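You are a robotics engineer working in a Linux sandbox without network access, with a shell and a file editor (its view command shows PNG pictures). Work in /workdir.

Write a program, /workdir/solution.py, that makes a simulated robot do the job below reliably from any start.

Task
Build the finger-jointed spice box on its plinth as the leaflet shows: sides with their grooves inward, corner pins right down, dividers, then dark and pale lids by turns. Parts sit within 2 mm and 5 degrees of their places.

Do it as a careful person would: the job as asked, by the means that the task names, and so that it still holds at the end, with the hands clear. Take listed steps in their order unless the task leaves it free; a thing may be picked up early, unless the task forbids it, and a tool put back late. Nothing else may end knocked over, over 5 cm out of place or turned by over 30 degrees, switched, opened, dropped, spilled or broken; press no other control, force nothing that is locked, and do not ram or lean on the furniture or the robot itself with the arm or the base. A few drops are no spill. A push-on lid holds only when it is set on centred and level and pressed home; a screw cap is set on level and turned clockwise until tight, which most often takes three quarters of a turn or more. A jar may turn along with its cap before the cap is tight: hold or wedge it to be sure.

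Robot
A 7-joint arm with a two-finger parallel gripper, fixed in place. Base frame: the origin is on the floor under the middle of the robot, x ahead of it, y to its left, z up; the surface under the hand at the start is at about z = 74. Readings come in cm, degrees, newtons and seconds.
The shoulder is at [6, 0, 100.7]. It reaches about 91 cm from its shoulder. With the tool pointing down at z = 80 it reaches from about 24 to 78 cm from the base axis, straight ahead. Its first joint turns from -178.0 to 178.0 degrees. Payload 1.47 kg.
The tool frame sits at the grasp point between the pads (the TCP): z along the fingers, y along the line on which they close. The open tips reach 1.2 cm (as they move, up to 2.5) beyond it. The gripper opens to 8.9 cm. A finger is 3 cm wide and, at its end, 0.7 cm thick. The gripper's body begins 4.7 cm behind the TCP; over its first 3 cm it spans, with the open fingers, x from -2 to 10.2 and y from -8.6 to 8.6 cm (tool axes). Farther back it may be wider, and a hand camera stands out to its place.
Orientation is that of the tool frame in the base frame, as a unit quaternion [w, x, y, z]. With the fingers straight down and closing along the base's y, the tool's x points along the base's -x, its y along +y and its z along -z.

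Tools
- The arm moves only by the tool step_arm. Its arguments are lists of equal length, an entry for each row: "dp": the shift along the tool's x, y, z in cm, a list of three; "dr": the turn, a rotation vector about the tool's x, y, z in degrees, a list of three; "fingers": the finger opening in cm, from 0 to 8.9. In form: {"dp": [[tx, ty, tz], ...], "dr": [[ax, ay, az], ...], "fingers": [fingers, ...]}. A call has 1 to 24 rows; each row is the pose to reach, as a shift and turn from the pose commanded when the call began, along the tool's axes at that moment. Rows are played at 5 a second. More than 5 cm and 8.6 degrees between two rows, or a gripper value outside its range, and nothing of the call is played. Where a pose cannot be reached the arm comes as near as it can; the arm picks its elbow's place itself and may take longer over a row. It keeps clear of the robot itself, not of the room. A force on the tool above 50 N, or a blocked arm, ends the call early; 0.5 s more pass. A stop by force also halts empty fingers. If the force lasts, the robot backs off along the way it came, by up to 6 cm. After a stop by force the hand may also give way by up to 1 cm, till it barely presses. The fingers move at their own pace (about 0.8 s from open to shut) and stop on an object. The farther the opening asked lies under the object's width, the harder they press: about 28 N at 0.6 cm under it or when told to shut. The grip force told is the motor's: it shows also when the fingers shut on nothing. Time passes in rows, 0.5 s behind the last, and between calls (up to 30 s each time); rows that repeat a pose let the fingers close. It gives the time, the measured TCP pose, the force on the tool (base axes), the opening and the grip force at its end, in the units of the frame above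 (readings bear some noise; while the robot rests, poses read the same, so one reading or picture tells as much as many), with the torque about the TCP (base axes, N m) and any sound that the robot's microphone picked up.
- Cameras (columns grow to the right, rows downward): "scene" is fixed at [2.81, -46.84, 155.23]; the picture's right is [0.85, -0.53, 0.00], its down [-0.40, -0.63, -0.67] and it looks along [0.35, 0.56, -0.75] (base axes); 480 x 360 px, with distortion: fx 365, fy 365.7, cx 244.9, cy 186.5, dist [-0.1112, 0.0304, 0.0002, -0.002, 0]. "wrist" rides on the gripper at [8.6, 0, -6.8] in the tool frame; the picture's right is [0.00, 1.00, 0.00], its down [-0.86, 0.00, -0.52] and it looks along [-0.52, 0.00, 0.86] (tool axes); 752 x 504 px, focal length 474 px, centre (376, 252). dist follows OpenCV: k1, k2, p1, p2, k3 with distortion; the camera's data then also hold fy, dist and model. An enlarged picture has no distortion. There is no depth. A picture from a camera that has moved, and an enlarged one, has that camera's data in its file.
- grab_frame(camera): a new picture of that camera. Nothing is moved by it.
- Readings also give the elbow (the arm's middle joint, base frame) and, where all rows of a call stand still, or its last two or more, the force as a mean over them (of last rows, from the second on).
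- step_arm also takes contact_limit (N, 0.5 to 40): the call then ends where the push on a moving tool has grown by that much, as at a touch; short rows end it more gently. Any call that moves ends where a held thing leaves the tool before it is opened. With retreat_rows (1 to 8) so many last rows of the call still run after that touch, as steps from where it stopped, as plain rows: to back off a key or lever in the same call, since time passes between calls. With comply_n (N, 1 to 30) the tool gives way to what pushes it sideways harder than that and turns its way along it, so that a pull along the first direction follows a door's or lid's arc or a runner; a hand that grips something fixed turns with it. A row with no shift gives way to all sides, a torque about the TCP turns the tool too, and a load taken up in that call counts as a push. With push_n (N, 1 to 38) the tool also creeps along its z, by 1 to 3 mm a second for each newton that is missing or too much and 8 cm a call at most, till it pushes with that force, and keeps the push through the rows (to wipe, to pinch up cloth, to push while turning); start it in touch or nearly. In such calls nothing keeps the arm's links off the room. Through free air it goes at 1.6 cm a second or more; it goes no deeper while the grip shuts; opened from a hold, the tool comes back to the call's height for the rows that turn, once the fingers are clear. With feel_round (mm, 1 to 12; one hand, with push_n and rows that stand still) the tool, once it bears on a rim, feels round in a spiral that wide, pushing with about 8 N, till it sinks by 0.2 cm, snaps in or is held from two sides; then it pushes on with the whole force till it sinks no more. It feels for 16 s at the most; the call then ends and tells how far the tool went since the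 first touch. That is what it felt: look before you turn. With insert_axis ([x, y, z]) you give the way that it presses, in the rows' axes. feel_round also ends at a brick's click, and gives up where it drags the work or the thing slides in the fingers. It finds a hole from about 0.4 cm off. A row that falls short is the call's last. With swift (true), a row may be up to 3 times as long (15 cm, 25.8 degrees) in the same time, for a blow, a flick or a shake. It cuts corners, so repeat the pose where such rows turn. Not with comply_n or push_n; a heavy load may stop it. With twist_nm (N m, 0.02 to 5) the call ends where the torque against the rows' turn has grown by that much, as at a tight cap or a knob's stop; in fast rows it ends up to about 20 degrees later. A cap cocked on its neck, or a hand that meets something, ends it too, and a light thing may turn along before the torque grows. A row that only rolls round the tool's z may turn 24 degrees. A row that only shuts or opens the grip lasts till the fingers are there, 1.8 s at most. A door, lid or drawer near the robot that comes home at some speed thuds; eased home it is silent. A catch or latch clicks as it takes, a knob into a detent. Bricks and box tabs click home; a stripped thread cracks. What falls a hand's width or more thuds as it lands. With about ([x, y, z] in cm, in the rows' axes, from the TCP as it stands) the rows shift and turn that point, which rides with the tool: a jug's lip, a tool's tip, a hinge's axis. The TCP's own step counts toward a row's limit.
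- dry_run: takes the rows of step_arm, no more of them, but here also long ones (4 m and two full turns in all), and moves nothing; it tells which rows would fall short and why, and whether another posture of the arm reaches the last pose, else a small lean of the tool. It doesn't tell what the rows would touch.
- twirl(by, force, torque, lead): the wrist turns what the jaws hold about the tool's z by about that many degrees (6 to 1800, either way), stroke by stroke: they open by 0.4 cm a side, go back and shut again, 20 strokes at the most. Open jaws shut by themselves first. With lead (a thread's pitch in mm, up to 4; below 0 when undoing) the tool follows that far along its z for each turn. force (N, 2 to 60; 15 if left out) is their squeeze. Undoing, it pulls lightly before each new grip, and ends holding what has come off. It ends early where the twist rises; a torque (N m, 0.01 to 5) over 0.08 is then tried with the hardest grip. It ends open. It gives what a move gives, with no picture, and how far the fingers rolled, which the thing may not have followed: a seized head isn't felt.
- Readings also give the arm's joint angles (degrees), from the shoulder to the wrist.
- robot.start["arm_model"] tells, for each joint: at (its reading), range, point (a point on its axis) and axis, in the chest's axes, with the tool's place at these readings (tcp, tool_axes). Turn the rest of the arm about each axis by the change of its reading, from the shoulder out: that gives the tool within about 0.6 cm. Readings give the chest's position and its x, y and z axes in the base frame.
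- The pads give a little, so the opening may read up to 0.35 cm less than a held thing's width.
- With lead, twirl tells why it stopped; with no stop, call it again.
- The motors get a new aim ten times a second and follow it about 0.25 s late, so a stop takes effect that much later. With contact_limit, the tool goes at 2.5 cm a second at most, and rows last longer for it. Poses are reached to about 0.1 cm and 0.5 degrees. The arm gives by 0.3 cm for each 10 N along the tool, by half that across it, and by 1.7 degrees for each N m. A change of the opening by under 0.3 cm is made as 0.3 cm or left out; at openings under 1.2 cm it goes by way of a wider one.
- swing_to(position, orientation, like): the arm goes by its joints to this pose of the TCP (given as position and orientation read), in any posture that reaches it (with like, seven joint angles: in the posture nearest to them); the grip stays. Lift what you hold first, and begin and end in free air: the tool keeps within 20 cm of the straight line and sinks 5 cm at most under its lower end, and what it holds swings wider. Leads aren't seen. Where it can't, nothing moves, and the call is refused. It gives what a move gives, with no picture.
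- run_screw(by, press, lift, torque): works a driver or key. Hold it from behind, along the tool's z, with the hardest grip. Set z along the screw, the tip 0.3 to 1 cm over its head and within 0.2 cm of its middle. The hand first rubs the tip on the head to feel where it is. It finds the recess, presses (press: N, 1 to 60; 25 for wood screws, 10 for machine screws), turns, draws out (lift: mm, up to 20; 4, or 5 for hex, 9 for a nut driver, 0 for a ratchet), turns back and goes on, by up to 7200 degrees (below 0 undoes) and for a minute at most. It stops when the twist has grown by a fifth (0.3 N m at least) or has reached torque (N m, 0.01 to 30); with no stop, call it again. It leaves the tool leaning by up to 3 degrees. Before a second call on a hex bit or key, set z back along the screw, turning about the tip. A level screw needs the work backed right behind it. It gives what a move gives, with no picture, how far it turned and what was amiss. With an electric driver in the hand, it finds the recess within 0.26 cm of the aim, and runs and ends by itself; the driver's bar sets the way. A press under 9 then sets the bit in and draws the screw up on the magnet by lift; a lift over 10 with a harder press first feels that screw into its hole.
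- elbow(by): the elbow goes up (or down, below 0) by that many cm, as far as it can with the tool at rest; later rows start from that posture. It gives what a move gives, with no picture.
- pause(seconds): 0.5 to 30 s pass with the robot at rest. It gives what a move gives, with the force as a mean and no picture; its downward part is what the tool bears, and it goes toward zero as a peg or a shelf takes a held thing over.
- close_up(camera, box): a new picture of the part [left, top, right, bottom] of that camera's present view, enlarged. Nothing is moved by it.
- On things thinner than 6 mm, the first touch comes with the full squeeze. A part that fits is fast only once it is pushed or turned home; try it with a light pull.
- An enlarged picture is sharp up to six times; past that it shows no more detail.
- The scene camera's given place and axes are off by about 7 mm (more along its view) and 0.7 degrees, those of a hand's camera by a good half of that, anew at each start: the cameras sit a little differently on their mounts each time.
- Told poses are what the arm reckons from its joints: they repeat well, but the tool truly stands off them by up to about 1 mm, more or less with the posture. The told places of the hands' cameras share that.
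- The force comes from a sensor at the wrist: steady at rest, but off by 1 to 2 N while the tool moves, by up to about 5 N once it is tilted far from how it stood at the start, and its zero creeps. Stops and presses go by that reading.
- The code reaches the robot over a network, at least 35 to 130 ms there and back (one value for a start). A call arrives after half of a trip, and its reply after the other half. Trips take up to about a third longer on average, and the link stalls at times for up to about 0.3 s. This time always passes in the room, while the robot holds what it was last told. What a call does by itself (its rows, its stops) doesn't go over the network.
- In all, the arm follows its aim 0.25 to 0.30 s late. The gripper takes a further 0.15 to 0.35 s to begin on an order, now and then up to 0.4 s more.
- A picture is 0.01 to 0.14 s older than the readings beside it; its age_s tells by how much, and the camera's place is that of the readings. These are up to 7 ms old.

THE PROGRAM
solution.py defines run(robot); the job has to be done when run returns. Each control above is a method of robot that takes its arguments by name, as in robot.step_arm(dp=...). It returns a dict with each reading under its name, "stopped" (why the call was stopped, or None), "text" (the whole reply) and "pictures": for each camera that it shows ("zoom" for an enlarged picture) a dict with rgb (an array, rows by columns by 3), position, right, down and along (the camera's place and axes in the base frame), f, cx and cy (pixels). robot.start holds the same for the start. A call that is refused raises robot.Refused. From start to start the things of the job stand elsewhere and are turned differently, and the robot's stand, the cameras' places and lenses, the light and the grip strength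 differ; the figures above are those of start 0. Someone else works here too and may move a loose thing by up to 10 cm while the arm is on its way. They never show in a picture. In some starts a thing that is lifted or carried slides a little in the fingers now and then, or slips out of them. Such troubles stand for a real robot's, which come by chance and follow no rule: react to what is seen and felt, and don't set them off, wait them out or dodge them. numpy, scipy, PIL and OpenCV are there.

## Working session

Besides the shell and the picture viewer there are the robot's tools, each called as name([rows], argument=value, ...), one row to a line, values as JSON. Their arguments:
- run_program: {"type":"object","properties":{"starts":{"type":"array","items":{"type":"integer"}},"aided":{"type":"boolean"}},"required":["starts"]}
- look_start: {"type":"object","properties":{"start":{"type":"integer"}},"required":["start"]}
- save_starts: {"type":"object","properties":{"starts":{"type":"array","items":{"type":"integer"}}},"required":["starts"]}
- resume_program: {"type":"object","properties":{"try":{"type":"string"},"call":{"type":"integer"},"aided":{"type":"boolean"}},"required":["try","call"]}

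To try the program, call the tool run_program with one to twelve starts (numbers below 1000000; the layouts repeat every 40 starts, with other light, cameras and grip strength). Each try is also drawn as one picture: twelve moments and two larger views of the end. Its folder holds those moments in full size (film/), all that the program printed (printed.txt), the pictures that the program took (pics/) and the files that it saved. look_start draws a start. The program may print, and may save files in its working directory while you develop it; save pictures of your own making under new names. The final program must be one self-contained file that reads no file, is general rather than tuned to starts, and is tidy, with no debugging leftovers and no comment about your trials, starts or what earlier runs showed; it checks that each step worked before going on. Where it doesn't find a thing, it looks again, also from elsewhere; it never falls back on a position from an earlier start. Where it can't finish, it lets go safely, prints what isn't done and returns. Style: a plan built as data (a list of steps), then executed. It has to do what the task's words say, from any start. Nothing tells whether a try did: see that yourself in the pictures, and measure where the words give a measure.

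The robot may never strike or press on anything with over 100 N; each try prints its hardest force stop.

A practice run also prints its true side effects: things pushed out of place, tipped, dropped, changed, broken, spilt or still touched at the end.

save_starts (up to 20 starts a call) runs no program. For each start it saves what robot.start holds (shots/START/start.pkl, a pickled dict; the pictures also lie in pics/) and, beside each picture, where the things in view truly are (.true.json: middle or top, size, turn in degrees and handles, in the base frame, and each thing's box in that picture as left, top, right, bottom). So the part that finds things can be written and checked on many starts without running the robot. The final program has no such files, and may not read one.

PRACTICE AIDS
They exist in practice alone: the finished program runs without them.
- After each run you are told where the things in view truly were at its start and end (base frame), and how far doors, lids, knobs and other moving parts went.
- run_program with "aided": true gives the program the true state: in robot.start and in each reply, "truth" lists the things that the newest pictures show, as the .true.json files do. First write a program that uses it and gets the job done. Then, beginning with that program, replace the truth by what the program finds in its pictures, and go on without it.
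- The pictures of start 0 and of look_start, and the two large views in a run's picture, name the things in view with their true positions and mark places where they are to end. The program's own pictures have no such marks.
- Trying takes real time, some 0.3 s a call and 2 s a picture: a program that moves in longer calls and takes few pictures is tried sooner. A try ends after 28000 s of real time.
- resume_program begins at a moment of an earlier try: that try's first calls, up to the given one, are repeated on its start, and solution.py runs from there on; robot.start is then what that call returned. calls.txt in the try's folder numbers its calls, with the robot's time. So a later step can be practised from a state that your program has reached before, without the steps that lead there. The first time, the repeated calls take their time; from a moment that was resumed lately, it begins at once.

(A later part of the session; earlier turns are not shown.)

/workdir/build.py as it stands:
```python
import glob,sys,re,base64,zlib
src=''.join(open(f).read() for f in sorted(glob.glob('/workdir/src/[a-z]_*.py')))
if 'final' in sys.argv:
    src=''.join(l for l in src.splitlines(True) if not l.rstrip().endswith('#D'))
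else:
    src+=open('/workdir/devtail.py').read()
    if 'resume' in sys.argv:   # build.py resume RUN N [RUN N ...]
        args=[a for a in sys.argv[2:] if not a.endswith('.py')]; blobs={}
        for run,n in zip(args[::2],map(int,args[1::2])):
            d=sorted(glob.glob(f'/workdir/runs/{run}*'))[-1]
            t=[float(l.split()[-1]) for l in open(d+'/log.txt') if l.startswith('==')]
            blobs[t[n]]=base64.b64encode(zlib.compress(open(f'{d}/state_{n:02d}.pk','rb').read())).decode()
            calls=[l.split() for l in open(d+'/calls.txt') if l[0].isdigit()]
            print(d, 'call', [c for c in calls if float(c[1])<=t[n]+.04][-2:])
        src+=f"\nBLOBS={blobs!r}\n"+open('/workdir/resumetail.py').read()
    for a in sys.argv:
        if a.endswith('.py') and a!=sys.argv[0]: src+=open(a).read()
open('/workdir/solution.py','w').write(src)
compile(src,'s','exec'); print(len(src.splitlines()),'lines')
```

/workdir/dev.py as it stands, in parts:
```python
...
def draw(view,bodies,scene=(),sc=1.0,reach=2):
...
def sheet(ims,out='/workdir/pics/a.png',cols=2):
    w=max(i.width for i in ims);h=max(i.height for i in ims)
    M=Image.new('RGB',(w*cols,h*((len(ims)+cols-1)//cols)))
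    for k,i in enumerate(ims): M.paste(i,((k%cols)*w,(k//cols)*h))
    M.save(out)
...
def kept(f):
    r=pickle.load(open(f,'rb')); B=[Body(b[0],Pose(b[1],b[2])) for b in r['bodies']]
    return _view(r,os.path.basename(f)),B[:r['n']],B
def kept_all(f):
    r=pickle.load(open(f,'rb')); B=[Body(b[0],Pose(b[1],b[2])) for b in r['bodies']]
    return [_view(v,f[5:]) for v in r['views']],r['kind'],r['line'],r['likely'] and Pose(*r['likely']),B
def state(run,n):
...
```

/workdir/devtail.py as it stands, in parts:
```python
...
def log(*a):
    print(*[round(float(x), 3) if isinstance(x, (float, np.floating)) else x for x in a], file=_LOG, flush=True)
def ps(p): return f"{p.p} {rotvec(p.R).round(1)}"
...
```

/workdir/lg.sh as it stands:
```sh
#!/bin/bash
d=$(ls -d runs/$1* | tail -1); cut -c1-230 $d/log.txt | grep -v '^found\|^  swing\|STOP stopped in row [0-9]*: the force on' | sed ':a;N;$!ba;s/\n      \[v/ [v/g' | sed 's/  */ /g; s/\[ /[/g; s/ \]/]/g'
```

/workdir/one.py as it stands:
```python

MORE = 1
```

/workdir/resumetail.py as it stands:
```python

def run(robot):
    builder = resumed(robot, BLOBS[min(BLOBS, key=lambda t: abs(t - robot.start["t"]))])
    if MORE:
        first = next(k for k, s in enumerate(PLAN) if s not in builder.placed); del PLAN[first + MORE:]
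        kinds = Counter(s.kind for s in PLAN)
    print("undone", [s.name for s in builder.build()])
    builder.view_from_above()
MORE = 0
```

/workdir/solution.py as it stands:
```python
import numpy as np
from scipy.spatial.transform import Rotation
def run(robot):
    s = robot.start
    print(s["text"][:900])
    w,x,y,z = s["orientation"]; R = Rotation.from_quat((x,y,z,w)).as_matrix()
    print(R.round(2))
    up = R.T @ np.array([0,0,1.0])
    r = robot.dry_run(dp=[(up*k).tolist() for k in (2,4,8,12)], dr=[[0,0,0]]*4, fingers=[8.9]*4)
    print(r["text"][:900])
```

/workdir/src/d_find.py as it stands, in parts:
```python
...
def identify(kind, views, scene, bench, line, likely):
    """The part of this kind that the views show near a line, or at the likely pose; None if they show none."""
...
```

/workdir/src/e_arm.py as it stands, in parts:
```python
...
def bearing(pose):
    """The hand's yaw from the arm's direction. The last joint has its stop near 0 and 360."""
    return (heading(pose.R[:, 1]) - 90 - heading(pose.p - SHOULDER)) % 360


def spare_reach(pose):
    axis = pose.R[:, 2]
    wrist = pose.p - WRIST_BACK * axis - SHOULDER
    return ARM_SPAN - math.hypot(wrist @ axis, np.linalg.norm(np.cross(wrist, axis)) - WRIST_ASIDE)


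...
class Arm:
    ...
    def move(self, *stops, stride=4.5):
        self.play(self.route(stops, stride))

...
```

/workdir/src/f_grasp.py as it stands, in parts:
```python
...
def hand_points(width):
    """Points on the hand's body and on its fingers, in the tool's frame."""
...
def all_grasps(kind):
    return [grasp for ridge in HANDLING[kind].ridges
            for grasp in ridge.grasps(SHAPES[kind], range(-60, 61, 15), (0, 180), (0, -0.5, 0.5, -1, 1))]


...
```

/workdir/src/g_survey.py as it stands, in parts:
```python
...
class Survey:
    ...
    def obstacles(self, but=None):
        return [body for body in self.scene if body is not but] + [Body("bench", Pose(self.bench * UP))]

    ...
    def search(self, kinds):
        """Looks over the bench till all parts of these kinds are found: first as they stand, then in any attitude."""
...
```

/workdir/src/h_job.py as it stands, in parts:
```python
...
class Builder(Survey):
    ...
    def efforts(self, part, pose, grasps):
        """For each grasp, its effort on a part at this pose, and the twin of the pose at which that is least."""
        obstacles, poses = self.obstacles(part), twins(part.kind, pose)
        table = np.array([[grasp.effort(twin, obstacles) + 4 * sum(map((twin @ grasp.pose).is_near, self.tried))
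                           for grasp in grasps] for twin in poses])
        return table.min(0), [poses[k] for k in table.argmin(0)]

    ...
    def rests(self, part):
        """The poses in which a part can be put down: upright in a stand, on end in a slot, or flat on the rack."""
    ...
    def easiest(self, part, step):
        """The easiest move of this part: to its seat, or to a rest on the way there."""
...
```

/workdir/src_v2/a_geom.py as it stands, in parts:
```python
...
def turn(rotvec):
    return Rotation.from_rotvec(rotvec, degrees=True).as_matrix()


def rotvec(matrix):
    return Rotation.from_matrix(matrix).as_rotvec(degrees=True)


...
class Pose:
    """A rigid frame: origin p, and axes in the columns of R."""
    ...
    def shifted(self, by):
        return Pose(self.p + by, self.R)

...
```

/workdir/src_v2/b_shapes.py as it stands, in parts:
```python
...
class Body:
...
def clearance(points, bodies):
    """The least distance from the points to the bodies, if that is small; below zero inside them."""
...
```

```bash
cd /workdir && cat > forcedrag.py <<'E'

def choose(self, step):
    parts = [part for part in self.loose if part.kind == step.kind]
    best = min((self.easiest(part, step) for part in parts), key=lambda move: (bool(move.part.stand), move.cost))
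    log("choice", round(best.cost, 1), best.final, ps(best.pose), "grasp", ps(best.grasp.pose), best.grasp.width, "goal", ps(best.goal))
    return best
Builder.choose = choose
E
python3 build.py resume 025_start61 4 025_start96 12 025_start62 3 forcedrag.py one.py
```

```text
/workdir/runs/025_start61 call [['132', '218.4', 's', 'grab_frame'], ['133', '244.1', 's', 'pause']]
/workdir/runs/025_start96 call [['362', '618.0', 's', 'grab_frame'], ['363', '640.4', 's', 'pause']]
/workdir/runs/025_start62 call [['117', '200.8', 's', 'step_arm'], ['118', '202.8', 's', 'pause']]
1766 lines
```

resume_program(try="025_start61", call=133)

```text
start 61: the program ran to its end; ended at 1065 s after 308 calls; force stops 0; side effects: none; picture: runs/027_start61/film.png
truly, at the start (base frame, cm): long finger-jointed side middle [45.0, 47.2, 77.4], turned 85.0 degrees; short finger-jointed side middle [33.7, 48.1, 77.4], turned 85.0 degrees; long finger-jointed side middle [50.7, 46.7, 77.4], turned 85.0 degrees; short finger-jointed side middle [39.3, 47.6, 77.4], turned 85.0 degrees; long divider middle [56.2, 46.2, 76.7], turned -95.0 degrees; cross divider middle [34.7, -8.3, 77.1], turned -89.0 degrees; cross divider middle [39.5, -8.3, 77.1], turned -89.0 degrees; cross divider middle [44.3, -8.2, 77.1], turned -89.0 degrees; brass corner pin middle [29.9, -25.5, 78.8], turned -86.0 degrees; brass corner pin middle [34.7, -25.2, 78.8], turned -86.0 degrees; brass corner pin middle [30.2, -30.3, 78.8], turned -86.0 degrees; brass corner pin middle [35.0, -30.0, 78.8], turned -86.0 degrees; walnut bay lid middle [64.2, -7.4, 75.6], turned -92.0 degrees; pine bay lid middle [53.9, -8.5, 75.6], turned -76.0 degrees; walnut bay lid middle [43.7, -24.8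, 75.6], turned 88.0 degrees; pine bay lid middle [62.1, -22.6, 75.6], turned -1.0 degrees
truly, at the end (base frame, cm): long finger-jointed side middle [52.8, 15.4, 79.3], turned 90.0 degrees; short finger-jointed side middle [35.8, 48.1, 76.7], turned 85.0 degrees; long finger-jointed side middle [40.9, 15.4, 79.3], turned -90.0 degrees; short finger-jointed side middle [39.6, 47.6, 77.5], turned 85.0 degrees; long divider middle [56.2, 46.2, 76.7], turned -95.0 degrees; cross divider middle [34.7, -8.3, 77.1], turned -89.0 degrees; cross divider middle [39.5, -8.3, 77.1], turned -89.0 degrees; cross divider middle [44.3, -8.2, 77.1], turned -89.0 degrees; brass corner pin middle [29.9, -25.5, 78.8], turned -86.0 degrees; brass corner pin middle [34.7, -25.2, 78.8], turned -86.0 degrees; brass corner pin middle [30.2, -30.3, 78.8], turned -86.0 degrees; brass corner pin middle [35.0, -30.0, 78.8], turned -86.0 degrees; walnut bay lid middle [64.2, -7.4, 75.6], turned -92.0 degrees; pine bay lid middle [53.9, -8.5, 75.6], turned -76.0 degrees; walnut bay lid middle [43.7, -24.8, 75.6], turned 88.0 degrees; pine bay lid middle [62.1, -22.6, 75.6], turned -1.0 degrees
undone ['left short side']
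```

resume_program(try="025_start62", call=118)

```text
start 62: the program ran to its end; ended at 1148 s after 352 calls; force stops 0; side effects: none; picture: runs/028_start62/film.png
truly, at the start (base frame, cm): long finger-jointed side middle [48.3, 55.5, 77.4], turned 89.0 degrees; short finger-jointed side middle [36.9, 55.7, 77.4], turned 89.0 degrees; long finger-jointed side middle [54.0, 55.4, 77.4], turned 89.0 degrees; short finger-jointed side middle [42.6, 55.6, 77.4], turned 89.0 degrees; long divider middle [59.5, 55.3, 76.7], turned -91.0 degrees; cross divider middle [38.4, 2.3, 77.1], turned -93.0 degrees; cross divider middle [43.2, 2.1, 77.1], turned -93.0 degrees; cross divider middle [48.0, 1.9, 77.1], turned -93.0 degrees; walnut bay lid middle [73.4, 5.7, 75.6], turned -169.0 degrees; pine bay lid middle [59.8, 0.9, 75.6], turned -80.0 degrees; walnut bay lid middle [48.1, -12.2, 75.6], turned -61.0 degrees; pine bay lid middle [79.7, -17.9, 75.6], turned -32.0 degrees; walnut plinth middle [51.8, 25.3, 75.8], turned -90.0 degrees; small slotted board middle [43.2, 2.1, 74.9], turned -93.0 degrees
truly, at the end (base frame, cm): long finger-jointed side middle [57.7, 25.2, 79.3], turned 90.0 degrees; short finger-jointed side middle [37.0, 55.7, 77.4], turned 89.0 degrees; long finger-jointed side middle [56.3, 53.8, 76.5], turned 89.0 degrees; short finger-jointed side middle [42.7, 55.6, 77.4], turned 89.0 degrees; long divider middle [59.7, 55.2, 76.8], turned -91.0 degrees; cross divider middle [38.4, 2.3, 77.1], turned -93.0 degrees; cross divider middle [43.2, 2.1, 77.1], turned -93.0 degrees; cross divider middle [48.0, 1.9, 77.1], turned -93.0 degrees; walnut bay lid middle [73.4, 5.7, 75.6], turned -169.0 degrees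; pine bay lid middle [59.8, 0.9, 75.6], turned -80.0 degrees; walnut bay lid middle [48.1, -12.2, 75.6], turned -61.0 degrees; pine bay lid middle [79.7, -17.9, 75.6], turned -32.0 degrees; walnut plinth middle [51.8, 25.3, 75.8], turned -90.0 degrees; small slotted board middle [43.2, 2.1, 74.9], turned -93.0 degrees; slotted board middle [48.2, 55.5, 74.9], turned -91.0 degrees; leaflet middle [81.4, 34.9, 87.3], turned -80.0 degrees
undone ['near long side']
```

resume_program(try="025_start96", call=363)

```text
start 96: the program ran to its end; ended at 1361 s after 283 calls; force stops 0; side effects: none; picture: runs/029_start96/film.png
truly, at the start (base frame, cm): long finger-jointed side middle [53.5, 52.0, 77.4], turned 98.0 degrees; short finger-jointed side middle [42.2, 50.4, 77.4], turned 98.0 degrees; long finger-jointed side middle [59.2, 52.8, 77.4], turned 98.0 degrees; short finger-jointed side middle [47.9, 51.2, 77.4], turned 98.0 degrees; long divider middle [64.6, 53.5, 76.7], turned -82.0 degrees; cross divider middle [39.0, -4.3, 77.1], turned -94.0 degrees; cross divider middle [43.8, -4.6, 77.1], turned -94.0 degrees; cross divider middle [48.6, -5.0, 77.1], turned -94.0 degrees; brass corner pin middle [46.7, -17.8, 78.8], turned -90.0 degrees; brass corner pin middle [51.5, -17.8, 78.8], turned -90.0 degrees; brass corner pin middle [46.7, -22.6, 78.8], turned -90.0 degrees; brass corner pin middle [51.5, -22.6, 78.8], turned -90.0 degrees; walnut bay lid middle [70.2, -5.3, 75.6], turned -96.0 degrees; pine bay lid middle [55.3, -7.2, 75.6], turned -90.0 degrees; walnut bay lid middle [62.8, -20.7, 75.6], turned 70.0 degrees; pine bay lid middle [83.8, -22.7, 75.6], turned -107.0 degrees
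truly, at the end (base frame, cm): long finger-jointed side middle [62.7, 20.3, 79.3], turned 90.0 degrees; short finger-jointed side middle [56.7, 8.8, 79.3], turned 0.0 degrees; long finger-jointed side middle [50.8, 20.3, 79.3], turned -90.0 degrees; short finger-jointed side middle [56.8, 31.7, 79.3], turned 180.0 degrees; cross divider middle [39.0, -4.3, 77.1], turned -94.0 degrees; cross divider middle [43.8, -4.6, 77.1], turned -94.0 degrees; cross divider middle [48.6, -5.0, 77.1], turned -94.0 degrees; brass corner pin middle [50.8, 8.8, 79.6], turned -59.0 degrees; brass corner pin middle [62.7, 8.8, 79.6], turned -59.0 degrees; brass corner pin middle [50.9, 31.7, 79.6], turned -30.0 degrees; brass corner pin middle [62.7, 31.7, 79.6], turned -28.0 degrees; walnut bay lid middle [70.2, -5.3, 75.6], turned -96.0 degrees; pine bay lid middle [55.3, -7.2, 75.6], turned -90.0 degrees; walnut bay lid middle [62.8, -20.7, 75.6], turned 70.0 degrees; pine bay lid middle [83.8, -22.7, 75.6], turned -107.0 degrees; walnut plinth middle [56.8, 20.3, 75.8], turned -90.0 degrees
long divider: stopped in row 17: the held thing left the tool; the commanded pose is now the measured one
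long divider: the long divider cannot be taken as it lies
long divider: the long divider cannot be taken as it lies
long divider: the long divider cannot be taken as it lies
long divider: the long divider cannot be taken as it lies
long divider: the long divider cannot be taken as it lies
long divider: the long divider cannot be taken as it lies
long divider: the long divider cannot be taken as it lies
long divider: the long divider cannot be taken as it lies
long divider: the long divider cannot be taken as it lies
undone ['long divider']
```

```bash
cd /workdir; ./lg.sh 027_start61 | cut -c1-190 | head -32; echo; ./lg.sh 028_start62 | cut -c1-190 | head -40; echo; ./lg.sh 029_start96 | cut -c1-190 | head -50
```

```text
RESUMED 244.1 244.5
== left short side 244.5
 (state 0)
choice 100.2 True [38.86 48.39 77.09] [73.7 -80. -67.5] grasp [0. 0. 6.22] [0. 180. 0.] 1.4 goal [11.45 0. 0.] [0. -0. 90.]
 drag [-2. -0. 0.] 17.94 [35.91 48.63 77.44] [155.9 90. 0.] 0.223
 dragged [-1.94 0.01 -0.24] [0. -1.2 4.5]
== left short side 272.1
 (state 1)
 examine short side [35.68 48.04 73.85] [v001]
 identify [(0.96, 0.47), (0.96, 0.47), (0.62, 0.43), (0.96, 0.47), (0.31, 0.2)]
 inspect [0.09 -0.11]1.0 [0.08 -0.]0.9 [v002]
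choice 100.2 True [38.82 47.8 77.1] [73.7 -80.1 -67.5] grasp [0. 0. 6.22] [0. 180. 0.] 1.4 goal [11.45 0. 0.] [0. -0. 90.]
 drag [-2. -0. 0.] 17.95 [35.87 48.04 77.45] [155.9 90. 0.] 0.21
 dragged [-2.01 0.01 -0.28] [0.5 -0.5 4.7]
== left short side 340.7
 (state 2)
 examine short side [35.7 48.06 73.85] [v003]
 identify [(0.96, 0.47), (0.96, 0.47), (0.96, 0.47), (0.96, 0.47), (0.31, 0.19)]
 inspect [0.12 -0.08]1.0 [0.11 0.03]1.0 [v004]
choice 100.2 True [38.81 47.8 77.06] [73.7 -80. -67.5] grasp [0. 0. 6.22] [0. 180. 0.] 1.4 goal [11.45 0. 0.] [0. -0. 90.]
 drag [-2. -0. 0.] 16.71 [35.86 48.04 77.41] [155.9 90. 0.] 0.272
 dragged [-1.9 0.01 -0.22] [0.8 -0.4 4.5]
== left short side 409.4
 (state 3)
 examine short side [35.71 48.05 73.85] [v005]
 identify [(0.97, 0.48), (0.97, 0.48), (0.97, 0.48), (0.97, 0.48), (0.3, 0.19)]
 inspect [0.08 -0.07]1.0 [0.07 0.04]0.9 [v006]
choice 100.2 True [38.82 47.8 77.08] [73.6 -79.8 -67.7] grasp [0. 0. 6.22] [0. 180. 0.] 1.4 goal [11.45 0. 0.] [0. -0. 90.]
 drag [-2. -0. 0.] 17.429 [35.87 48.04 77.44] [155.9 90. 0.] 0.233
 dragged [-1.99 0. -0.24] [1. -0.2 4.6]
== left short side 478.6
 (state 4)

RESUMED 202.8 202.8
== near long side 202.8
 (state 0)
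 UNWIND [66.9, 69.7, 24.7, 38.5, 93.3, -72.2, -82.5]
 examine long side [56.2 55.24 73.88] [v001]
 identify [(0.96, 0.68), (0.96, 0.68), (0.96, 0.68), (0.96, 0.68), (0.28, 0.07)]
 level 0.961 0.961 0.293
 inspect [-0.12 -0.11]1.0 [v002]
choice 100.3 True [53.22 55.29 76.46] [69.7 68.6 68.6] grasp [0. 0. 6.22] [0. 180. 0.] 1.4 goal [-0. 5.9 -0.] [-0. -0. 180.]
 drag [0. -2. 0.] 4.329 [56.22 55.24 77.16] [-157.2 -65.1 -27.7] 0.519
 dragged [0.14 -1.46 0.48] [-0.7 3.3 5.5]
== near long side 284.4
 (state 1)
 UNWIND [65.6, 77.3, 42.1, 28.3, 77.9, -78.5, -86.8]
 examine long side [56.05 54.77 73.88] [v003]
 identify [(0.96, 0.67), (0.96, 0.67), (0.96, 0.67), (0.96, 0.67), (0.43, 0.62)]
 level 0.959 0.957 0.223
 inspect [-0.12 -0.1]1.0 [v004]
choice 100.3 True [53.25 54.82 76.47] [69.7 68.6 68.6] grasp [0. 0. 6.22] [0. 180. 0.] 1.4 goal [-0. 5.9 -0.] [-0. -0. 180.]
 drag [0. -2. 0.] 4.277 [56.25 54.77 77.17] [-157.2 -65.1 -27.7] 0.522
 dragged [0.11 -1.46 0.47] [-0.9 3.3 5.9]
== near long side 362.7
 (state 2)
 UNWIND [64.7, 76.4, 42.1, 31.1, 77.6, -78.6, -85.3]
 examine long side [56.07 54.8 73.88] [v005]
 identify [(0.91, 0.67), (0.91, 0.67), (0.91, 0.67), (0.91, 0.67), (0.41, 0.6)]
 level 0.911 0.906 0.077
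 inspect [-0.12 -0.07]1.0 [v006]
choice 100.3 True [53.26 54.83 76.51] [69.7 68.6 68.6] grasp [0. 0. 6.22] [0. 180. 0.] 1.4 goal [-0. 5.9 -0.] [-0. -0. 180.]
 drag [0. -2. 0.] 4.121 [56.26 54.78 77.21] [-157.2 -65.1 -27.7] 0.5
 dragged [0.09 -1.52 0.41] [-1.7 2.3 5.9]
== near long side 442.0
 (state 3)
 UNWIND [69.1, 72.9, 20.7, 32.9, 96.9, -72.6, -83.6]
 examine long side [56.05 54.83 73.88] [v007]
 identify [(0.96, 0.67), (0.96, 0.67), (0.96, 0.67), (0.96, 0.67), (0.41, 0.58)]
 level 0.959 0.956 0.111
 inspect [-0.1 -0.11]1.0 [v008]
choice 100.3 True [53.26 54.84 76.47] [69.7 68.6 68.6] grasp [0. 0. 6.22] [0. 180. 0.] 1.4 goal [-0. 5.9 -0.] [-0. -0. 180.]
 drag [0. -2. 0.] 4.311 [56.26 54.79 77.17] [-166.5 -44.6 -29.4] 0.534

RESUMED 640.4 640.4
== long divider 640.4
 (state 0)
choice 79.1 False [65.06 41.46 75.76] [-24.1 106.8 -119.1] grasp [-0.31 -2.56 2.35] [15.7 -119.3 -119.3] 4.7 goal [51.58 53.45 75.86] [-47.4 95.9 -95.6]
 sight 0.99 [-0.03 -0.03 0.04] [0.05 0.04 0.05] [v001]
 sight 0.99 [0.01 -0.01 0.01] [0.2 0.03 0.15] [v002]
 gripped 4.68 27.8 [-0.1 0.3 0.1] [v003]
 put down 0 -0.043 [-0.9 0.4 1.1] 4.68
== long divider 676.8
 (state 1)
 examine long divider [53.49 52.21 73.78] [v004]
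 identify [(0.91, 0.75), (0.91, 0.75), (0.91, 0.75), (0.91, 0.75), (0.91, 0.75)]
 level 0.914 0.919 0.272
 inspect [-0. -0.03]0.9 [0.04 0.06]1.0 [0.04 0.]1.0 [-0.06 0.04]1.0 [v005]
choice 65.4 False [51.55 53.49 75.79] [83. 41.2 41.2] grasp [-0. 2.25 2.35] [90. -0. 0.] 4.7 goal [55.77 52.34 75.86] [72.8 -63.5 -63.7]
 sight 1.0 [-0.03 -0.04 0.03] [-0.01 -0.06 -0.28] [v006]
 sight 0.98 [0.01 0.01 0.01] [-0.05 -0.01 -0.04] [v007]
 gripped 4.68 27.6 [-0.7 -0.4 1.8] [v008]
 put down 0 -0.1 [-0.7 -0.1 0.8] 4.68
== long divider 767.9
 (state 2)
 examine long divider [53.51 51.96 73.78] [v009]
 identify [(0.91, 0.72), (0.91, 0.72), (0.91, 0.72), (0.92, 0.72), (0.91, 0.72)]
 level 0.916 0.918 0.507
 inspect [0.02 0.]0.9 [0.07 0.08]1.0 [0.06 0.03]1.0 [-0.03 0.05]1.0 [v010]
choice 34.0 False [55.71 52.27 75.73] [-65.4 -75. 75.] grasp [-0.08 -2.68 2.35] [29.6 110.4 110.4] 4.7 goal [64.24 55.89 85.21] [63.5 72.9 -63.7]
 sight 1.0 [0.06 0.03 0.02] [0. 0.07 -0.15] [v011]
 sight 1.0 [-0.06 -0.1 0.] [0.07 -0.08 0.3] [v012]
 gripped 4.68 28.1 [-0.4 0.5 0.5] [v013]
 STOP stopped in row 17: the held thing left t [-0.4 0.9 0.9] 1.83
TROUBLE stopped in row 17: the held thing left the tool; the commanded pose is now the measured one
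DROPPED long divider [56.84 53.31 97.02] in box frame [33.02 -0.1 20.94]
== long divider 849.0
 (state 3)
 examine long divider [68.85 58.66 73.78] [v014]
 identify [(0.96, 0.68), (0.96, 0.68), (0.96, 0.68), (0.96, 0.68), (0.24, -0.27)]
 level 0.962 0.936 0.704
 inspect [0. -0.01]0.9 [0.04 0.07]1.0 [0.04 0.01]1.0 [-0.05 0.04]1.0 [v015]
choice 101.5 True [66.52 58.28 74.11] [-73.5 62.2 -62.2] grasp [0. 0. 4.88] [0. 180. 0.] 0.5 goal [-0. 0. 0.5] [-0. 0. 180.]
 drag [0. 2. 0.] 102.0 [68.84 58.67 74.36] [0. 180. 0.] 100.0
TROUBLE the long divider cannot be taken as it lies
== long divider 906.6
 (state 4)
 examine long divider [68.84 58.71 73.78] [v016]
 identify [(0.91, 0.66), (0.91, 0.65), (0.91, 0.66), (0.91, 0.66), (0.9, 0.66)]
 level 0.907 0.879 0.507
 inspect [0. -0.01]0.9 [0.05 0.08]1.0 [0.05 0.02]1.0 [-0.06 0.06]1.0 [v017]
choice 101.5 True [66.56 58.27 74.07] [-73.5 62.2 -62.2] grasp [0. 0. 4.88] [0. 180. 0.] 0.5 goal [-0. 0. 0.5] [-0. 0. 180.]
 drag [0. 2. 0.] 102.0 [68.87 58.66 74.32] [0. 180. 0.] 100.0
TROUBLE the long divider cannot be taken as it lies
```

```bash
cd /workdir && python3 - <<'E'
import glob,re
for d in sorted(glob.glob('runs/0[12]*')):
    try: L=open(d+'/log.txt').read().splitlines()
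    except: continue
    if int(d[5:8])<15: continue
    step='';n=0;out=[];first=False
    for l in L:
        if l.startswith('=='): step=' '.join(l.split()[1:-1])
        if 'gripped' in l: n+=1; first=True
        if l.startswith('  hold'):
            m=re.search(r'\[([^\]]*)\]',l); v=[float(x) for x in m.group(1).split()]
            if abs(v[2])>0.2: out.append(f"{n}:{step} slide {v[2]}")
        if 'left the tool' in l and 'TROUBLE' in l: out.append(f"{n}:{step} OUT {l.split(':')[0][-6:]}")
        if 'INJECT' in l: out.append(f"{n}:inj")
    if n: print(d[5:],'lifts',n,' | '.join(out))
E
python3 - <<'E'
import os; os.chdir('/workdir')
from dev import *
v,B,S=kept(glob.glob('runs/029_start96/v013*')[0])
ims=[draw(v,B,S)]
V,kind,line,likely,S=kept_all(glob.glob('runs/029_start96/v014*')[0])
ims.append(Image.fromarray(V[0].rgb))
sheet(ims)
E
```

```text
015_start0 lifts 17 1:far long side slide -0.46 | 14:pale lid on bay 2 OUT  row 7
015_start1 lifts 9 9:long divider slide -0.59 | 9:long divider slide 0.8
015_start2 lifts 13 2:near long side OUT  row 5 | 3:near long side slide -0.45 | 5:right short side slide -0.55 | 11:cross divider 1 OUT  row 6
015_start3 lifts 9 2:near long side slide -0.29 | 9:long divider OUT  row 5
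016_start4 lifts 13 4:right short side OUT  row 4
016_start5 lifts 7 
016_start7 lifts 2 
017_start1 lifts 8 
017_start6 lifts 8 
019_start44 lifts 17 
019_start45 lifts 16 
019_start46 lifts 16 
019_start47 lifts 16 
021_start44 lifts 1 
022_start47 lifts 2 
023_start48 lifts 21 4:right short side slide -0.59
023_start49 lifts 11 
023_start50 lifts 22 
023_start51 lifts 22 
023_start52 lifts 22 
023_start53 lifts 10 
023_start54 lifts 10 
023_start55 lifts 7 3:left short side slide -0.41
024_start56 lifts 8 
024_start57 lifts 19 2:near long side OUT  row 6
024_start58 lifts 18 
024_start59 lifts 16 
025_start60 lifts 22 4:inj | 9:inj | 12:inj | 21:inj
025_start61 lifts 3 3:inj
025_start62 lifts 3 1:inj | 3:inj
025_start96 lifts 11 2:inj | 4:left short side OUT  row 6 | 11:inj
029_start96 lifts 3 3:long divider OUT row 17
```

View /workdir/pics/a.png

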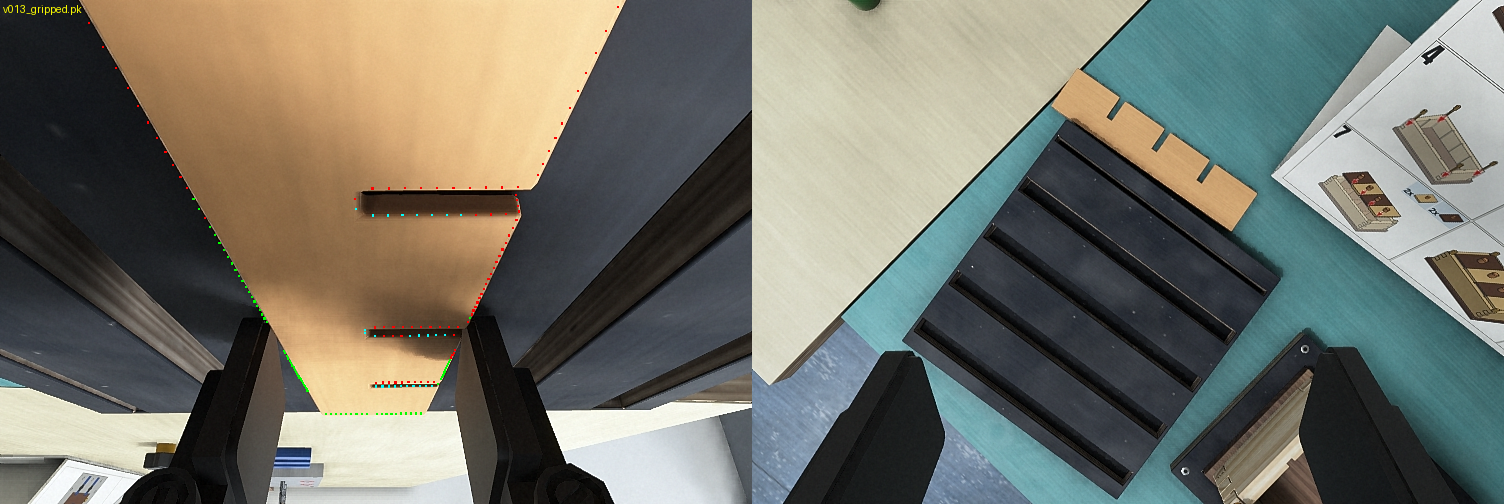

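```bash
cd /workdir && cat > t32.py <<'E'
from dev import *
b=state('029_start96',2); st=PLAN[8]
V,kind,line,likely,S=kept_all(glob.glob('runs/029_start96/v004*')[0])
part=identify(kind,V,b.scene,Body('bench',Pose(b.bench*UP)),line,likely); b.loose.append(part); b.lost=[]
b.tried=[]
G=all_grasps(kind); c,p=b.efforts(part,part.pose,G)
for k in np.argsort(c+[g.cost for g in G])[:8]: print(round(c[k],1),round(G[k].cost,1),ps(G[k].pose))
m=b.easiest(part,st); print(m.cost,ps(m.grasp.pose),ps(m.goal))
b=state('029_start96',1); print([ps(t) for t in b.tried])
E
export OMP_NUM_THREADS=1; python3 t32.py
```

```text
  identify [(0.91, 0.75), (0.91, 0.75), (0.91, 0.75), (0.91, 0.75), (0.91, 0.75)]
  level 0.9141141219159457 0.9187364145731036 0.27200519814281615
0.3 1.5 [-0.307 -2.559  2.35 ] [  15.703 -119.274 -119.274]
0.3 1.5 [0.307 2.559 2.35 ] [89.439 11.775 11.775]
0.0 2.9 [-4.275  2.253  2.35 ] [90. -0.  0.]
0.0 2.9 [ 4.275 -2.253  2.35 ] [  0.    127.279 127.279]
1.0 3.0 [-0.081  2.678  2.35 ] [87.752 23.513 23.513]
1.0 3.0 [ 0.081 -2.678  2.35 ] [  29.582 -110.402 -110.402]
0.3 4.3 [ 3.968 -2.559  2.35 ] [  15.703 -119.274 -119.274]
0.3 4.3 [-3.968  2.559  2.35 ] [89.439 11.775 11.775]
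65.44045814599625 [-0.     2.253  2.35 ] [90. -0.  0.] [55.774 52.335 75.856] [ 72.765 -63.498 -63.711]
['[66.222 39.725 78.554] [171.15   39.181  23.999]', '[53.634 52.261 78.417] [-154.202  -76.3    -20.264]']
```

```bash
cd /workdir && cat >> t32.py <<'E'
b=state('029_start96',2); b.loose.append(part); b.lost=[]; b.tried=[]
for k,g in enumerate(G):
    if g.cost<0.1: print('lean0',round(c[k],1),ps(g.pose))
R=b.rests(part)
for r in R:
    e,_=b.efforts(part,r,G); k=np.argmin(e); print(ps(r),round(e[k],1), 'n feasible',(e<100).sum())
E
export OMP_NUM_THREADS=1; python3 t32.py | tail -62 | cut -c1-110
```

```text
0.0 2.9 [-4.275  2.253  2.35 ] [90. -0.  0.]
0.0 2.9 [ 4.275 -2.253  2.35 ] [  0.    127.279 127.279]
1.0 3.0 [-0.081  2.678  2.35 ] [87.752 23.513 23.513]
1.0 3.0 [ 0.081 -2.678  2.35 ] [  29.582 -110.402 -110.402]
0.3 4.3 [ 3.968 -2.559  2.35 ] [  15.703 -119.274 -119.274]
0.3 4.3 [-3.968  2.559  2.35 ] [89.439 11.775 11.775]
65.44045814599625 [-0.     2.253  2.35 ] [90. -0.  0.] [55.774 52.335 75.856] [ 72.765 -63.498 -63.711]
['[66.222 39.725 78.554] [171.15   39.181  23.999]', '[53.634 52.261 78.417] [-154.202  -76.3    -20.264]']
lean0 100.0 [0.    0.    4.884] [  0. 180.   0.]
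lean0 100.0 [-0.    -0.     4.884] [180.  -0.   0.]
lean0 100.0 [ 0.    -0.    -0.184] [  0.   0. 180.]
lean0 100.0 [-0.    -0.    -0.184] [-0.  0.  0.]
lean0 12.4 [ 0.    -2.253  2.35 ] [  0.    127.279 127.279]
lean0 100.0 [-0.    -2.253  2.35 ] [-90.   0.   0.]
lean0 100.0 [0.    2.253 2.35 ] [   0.     127.279 -127.279]
lean0 12.4 [-0.     2.253  2.35 ] [90. -0.  0.]
[64.527 53.551 74.157] [ -0.15    0.108 -82.275] 3.4 n feasible 14
[64.527 53.551 74.157] [ 0.113  0.156 97.725] 3.4 n feasible 14
[63.679 60.049 85.205] [-63.658 -72.66  -63.426] 4.3 n feasible 16
[64.875 51.23  85.207] [-63.658 -72.66  -63.426] 2.4 n feasible 50
[66.071 42.411 85.21 ] [-63.658 -72.66  -63.426] 1.1 n feasible 62
[63.047 64.707 85.203] [ 74.991 -65.31   74.818] 4.3 n feasible 16
[64.243 55.888 85.206] [ 74.991 -65.31   74.818] 2.4 n feasible 50
[65.44  47.068 85.208] [ 74.991 -65.31   74.818] 1.1 n feasible 64
[63.047 64.707 85.203] [ 63.459  72.865 -63.691] 4.3 n feasible 16
[64.243 55.888 85.206] [ 63.459  72.865 -63.691] 2.4 n feasible 50
[65.44  47.068 85.208] [ 63.459  72.865 -63.691] 1.1 n feasible 64
[63.679 60.049 85.205] [-74.875  65.599  75.048] 4.3 n feasible 16
[64.875 51.23  85.207] [-74.875  65.599  75.048] 2.4 n feasible 50
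[66.071 42.411 85.21 ] [-74.875  65.599  75.048] 1.1 n feasible 62
[51.116 51.708 75.861] [65.616 74.896 74.94 ] 0.3 n feasible 62
[55.774 52.335 75.856] [-65.351 -74.888  74.844] 0.3 n feasible 62
[52.02  50.153 75.857] [ 35.859 105.772 105.912] 8.3 n feasible 58
[54.87 53.89 75.86] [ -35.626 -105.839  105.698] 8.3 n feasible 58
[53.758 49.693 75.854] [   8.186 -123.159 -123.391] 0.2 n feasible 74
[53.131 54.351 75.863] [  -8.344  123.457 -123.225] 0.2 n feasible 74
[55.313 50.596 75.853] [ 47.359 -95.606 -95.842] 0.0 n feasible 46
[51.576 53.447 75.863] [-47.412  95.857 -95.621] 0.0 n feasible 46
[55.774 52.335 75.856] [ 72.765 -63.498 -63.711] 0.3 n feasible 62
[51.116 51.708 75.861] [-72.712  63.702 -63.489] 0.3 n feasible 62
[54.87 53.89 75.86] [ 86.586 -29.145 -29.315] 8.3 n feasible 58
[52.02  50.153 75.857] [-86.441  29.305 -29.135] 8.3 n feasible 58
[53.131 54.351 75.863] [89.961  6.08   5.968] 0.2 n feasible 74
[53.758 49.693 75.854] [-89.746  -5.965   6.077] 0.2 n feasible 74
[51.576 53.447 75.863] [83.157 41.13  41.09 ] 0.0 n feasible 46
[55.313 50.596 75.853] [-82.9   -41.065  41.104] 0.0 n feasible 46
[56.759 52.466 75.805] [65.559 75.069 74.886] 0.5 n feasible 40
[61.416 53.1   75.793] [-65.32  -74.839  75.022] 0.5 n feasible 40
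[57.665 50.913 75.803] [ 35.832 105.962 105.857] 100.0 n feasible 0
[60.51  54.654 75.795] [ -35.515 -105.757  105.862] 100.0 n feasible 0
[59.405 50.455 75.798] [   8.181 -123.184 -123.197] 0.4 n feasible 52
[58.771 55.112 75.8  ] [  -8.525  123.341 -123.328] 0.4 n feasible 52
[60.958 51.361 75.794] [ 47.293 -95.573 -95.693] 0.0 n feasible 32
[57.217 54.206 75.804] [-47.597  95.776 -95.655] 0.0 n feasible 32
[61.416 53.1   75.793] [ 72.665 -63.424 -63.615] 0.5 n feasible 40
[56.759 52.466 75.805] [-72.884  63.651 -63.459] 0.5 n feasible 40
[60.51  54.654 75.795] [ 86.475 -29.039 -29.271] 100.0 n feasible 0
[57.665 50.913 75.803] [-86.583  29.279 -29.047] 100.0 n feasible 0
[58.771 55.112 75.8  ] [89.856  6.211  5.967] 0.4 n feasible 52
[59.405 50.455 75.798] [-89.844  -5.967   6.211] 0.4 n feasible 52
[57.217 54.206 75.804] [83.071 41.283 41.055] 0.0 n feasible 32
[60.958 51.361 75.794] [-82.94  -41.042  41.27 ] 0.0 n feasible 32
```

```bash
cd /workdir && cat > t32b.py <<'E'
from dev import *
b=state('029_start96',2)
for k,v in b.stands.items():
    for s in v: print(k,ps(s.pose))
print(b.bench,[ps(f.pose) for f in b.fixtures])
kind='long divider'
part=Body(kind,Pose([51.55,53.49,75.79],turn([83.,41.2,41.2])))
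g=[g for g in all_grasps(kind) if g.cost<.1 and abs(rotvec(g.pose.R)[0]-90)<1][0]
tool=part.pose@g.pose; print(bearing(tool),spare_reach(tool),spare_reach(tool.shifted(12*UP)))
body,f=hand_points(g.width+PLAY)
for o in b.obstacles(): print(o.kind,round(clearance(tool(body),[o]),2),round(clearance(tool(f),[o]),2))
E
export OMP_NUM_THREADS=1; python3 t32b.py | cut -c1-110 | grep -v ' 9.0 9.0'
```

```text
long side [53.442 52.025 74.208] [ 0.143 -0.029 97.669]
long side [59.083 52.783 74.149] [ 0.129  0.119 97.754]
short side [47.742 51.164 74.194] [ 0.072  0.116 97.638]
short side [42.093 50.438 74.204] [ 0.018  0.144 97.794]
pin [ 46.591 -22.567  74.347] [  0.103  -0.059 150.031]
pin [ 51.321 -22.588  74.309] [  0.216   0.072 149.956]
pin [ 46.57  -17.807  74.393] [  0.182   0.227 149.952]
pin [ 51.334 -17.814  74.349] [  0.172   0.207 150.035]
long divider [64.527 53.551 74.157] [ -0.15    0.108 -82.275]
cross divider [48.48  -4.966 74.161] [-0.    -0.    85.938]
cross divider [43.689 -4.613 74.169] [-0.   -0.   85.91]
cross divider [38.919 -4.283 74.188] [-0.    -0.    85.949]
dark lid [70.174 -5.345 73.702] [-0.     0.    84.033]
dark lid [ 62.711 -20.775  73.653] [ 0.     0.    69.846]
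pale lid [55.25  -7.205 73.723] [ 0.     0.    89.543]
pale lid [ 83.72  -22.71   73.669] [ 0.    0.   73.19]
73.7801536608499 ['[  6.    0.  100.7] [0. 0. 0.]', '[77.03  28.677 74.   ] [ 0.     0.    96.492]']
185.12717511130052 2.0404552076864633 0.5234735146062093
rack 9.0 0.11
rack 9.0 0.17
rack 9.0 0.14
bench 9.0 1.95
```

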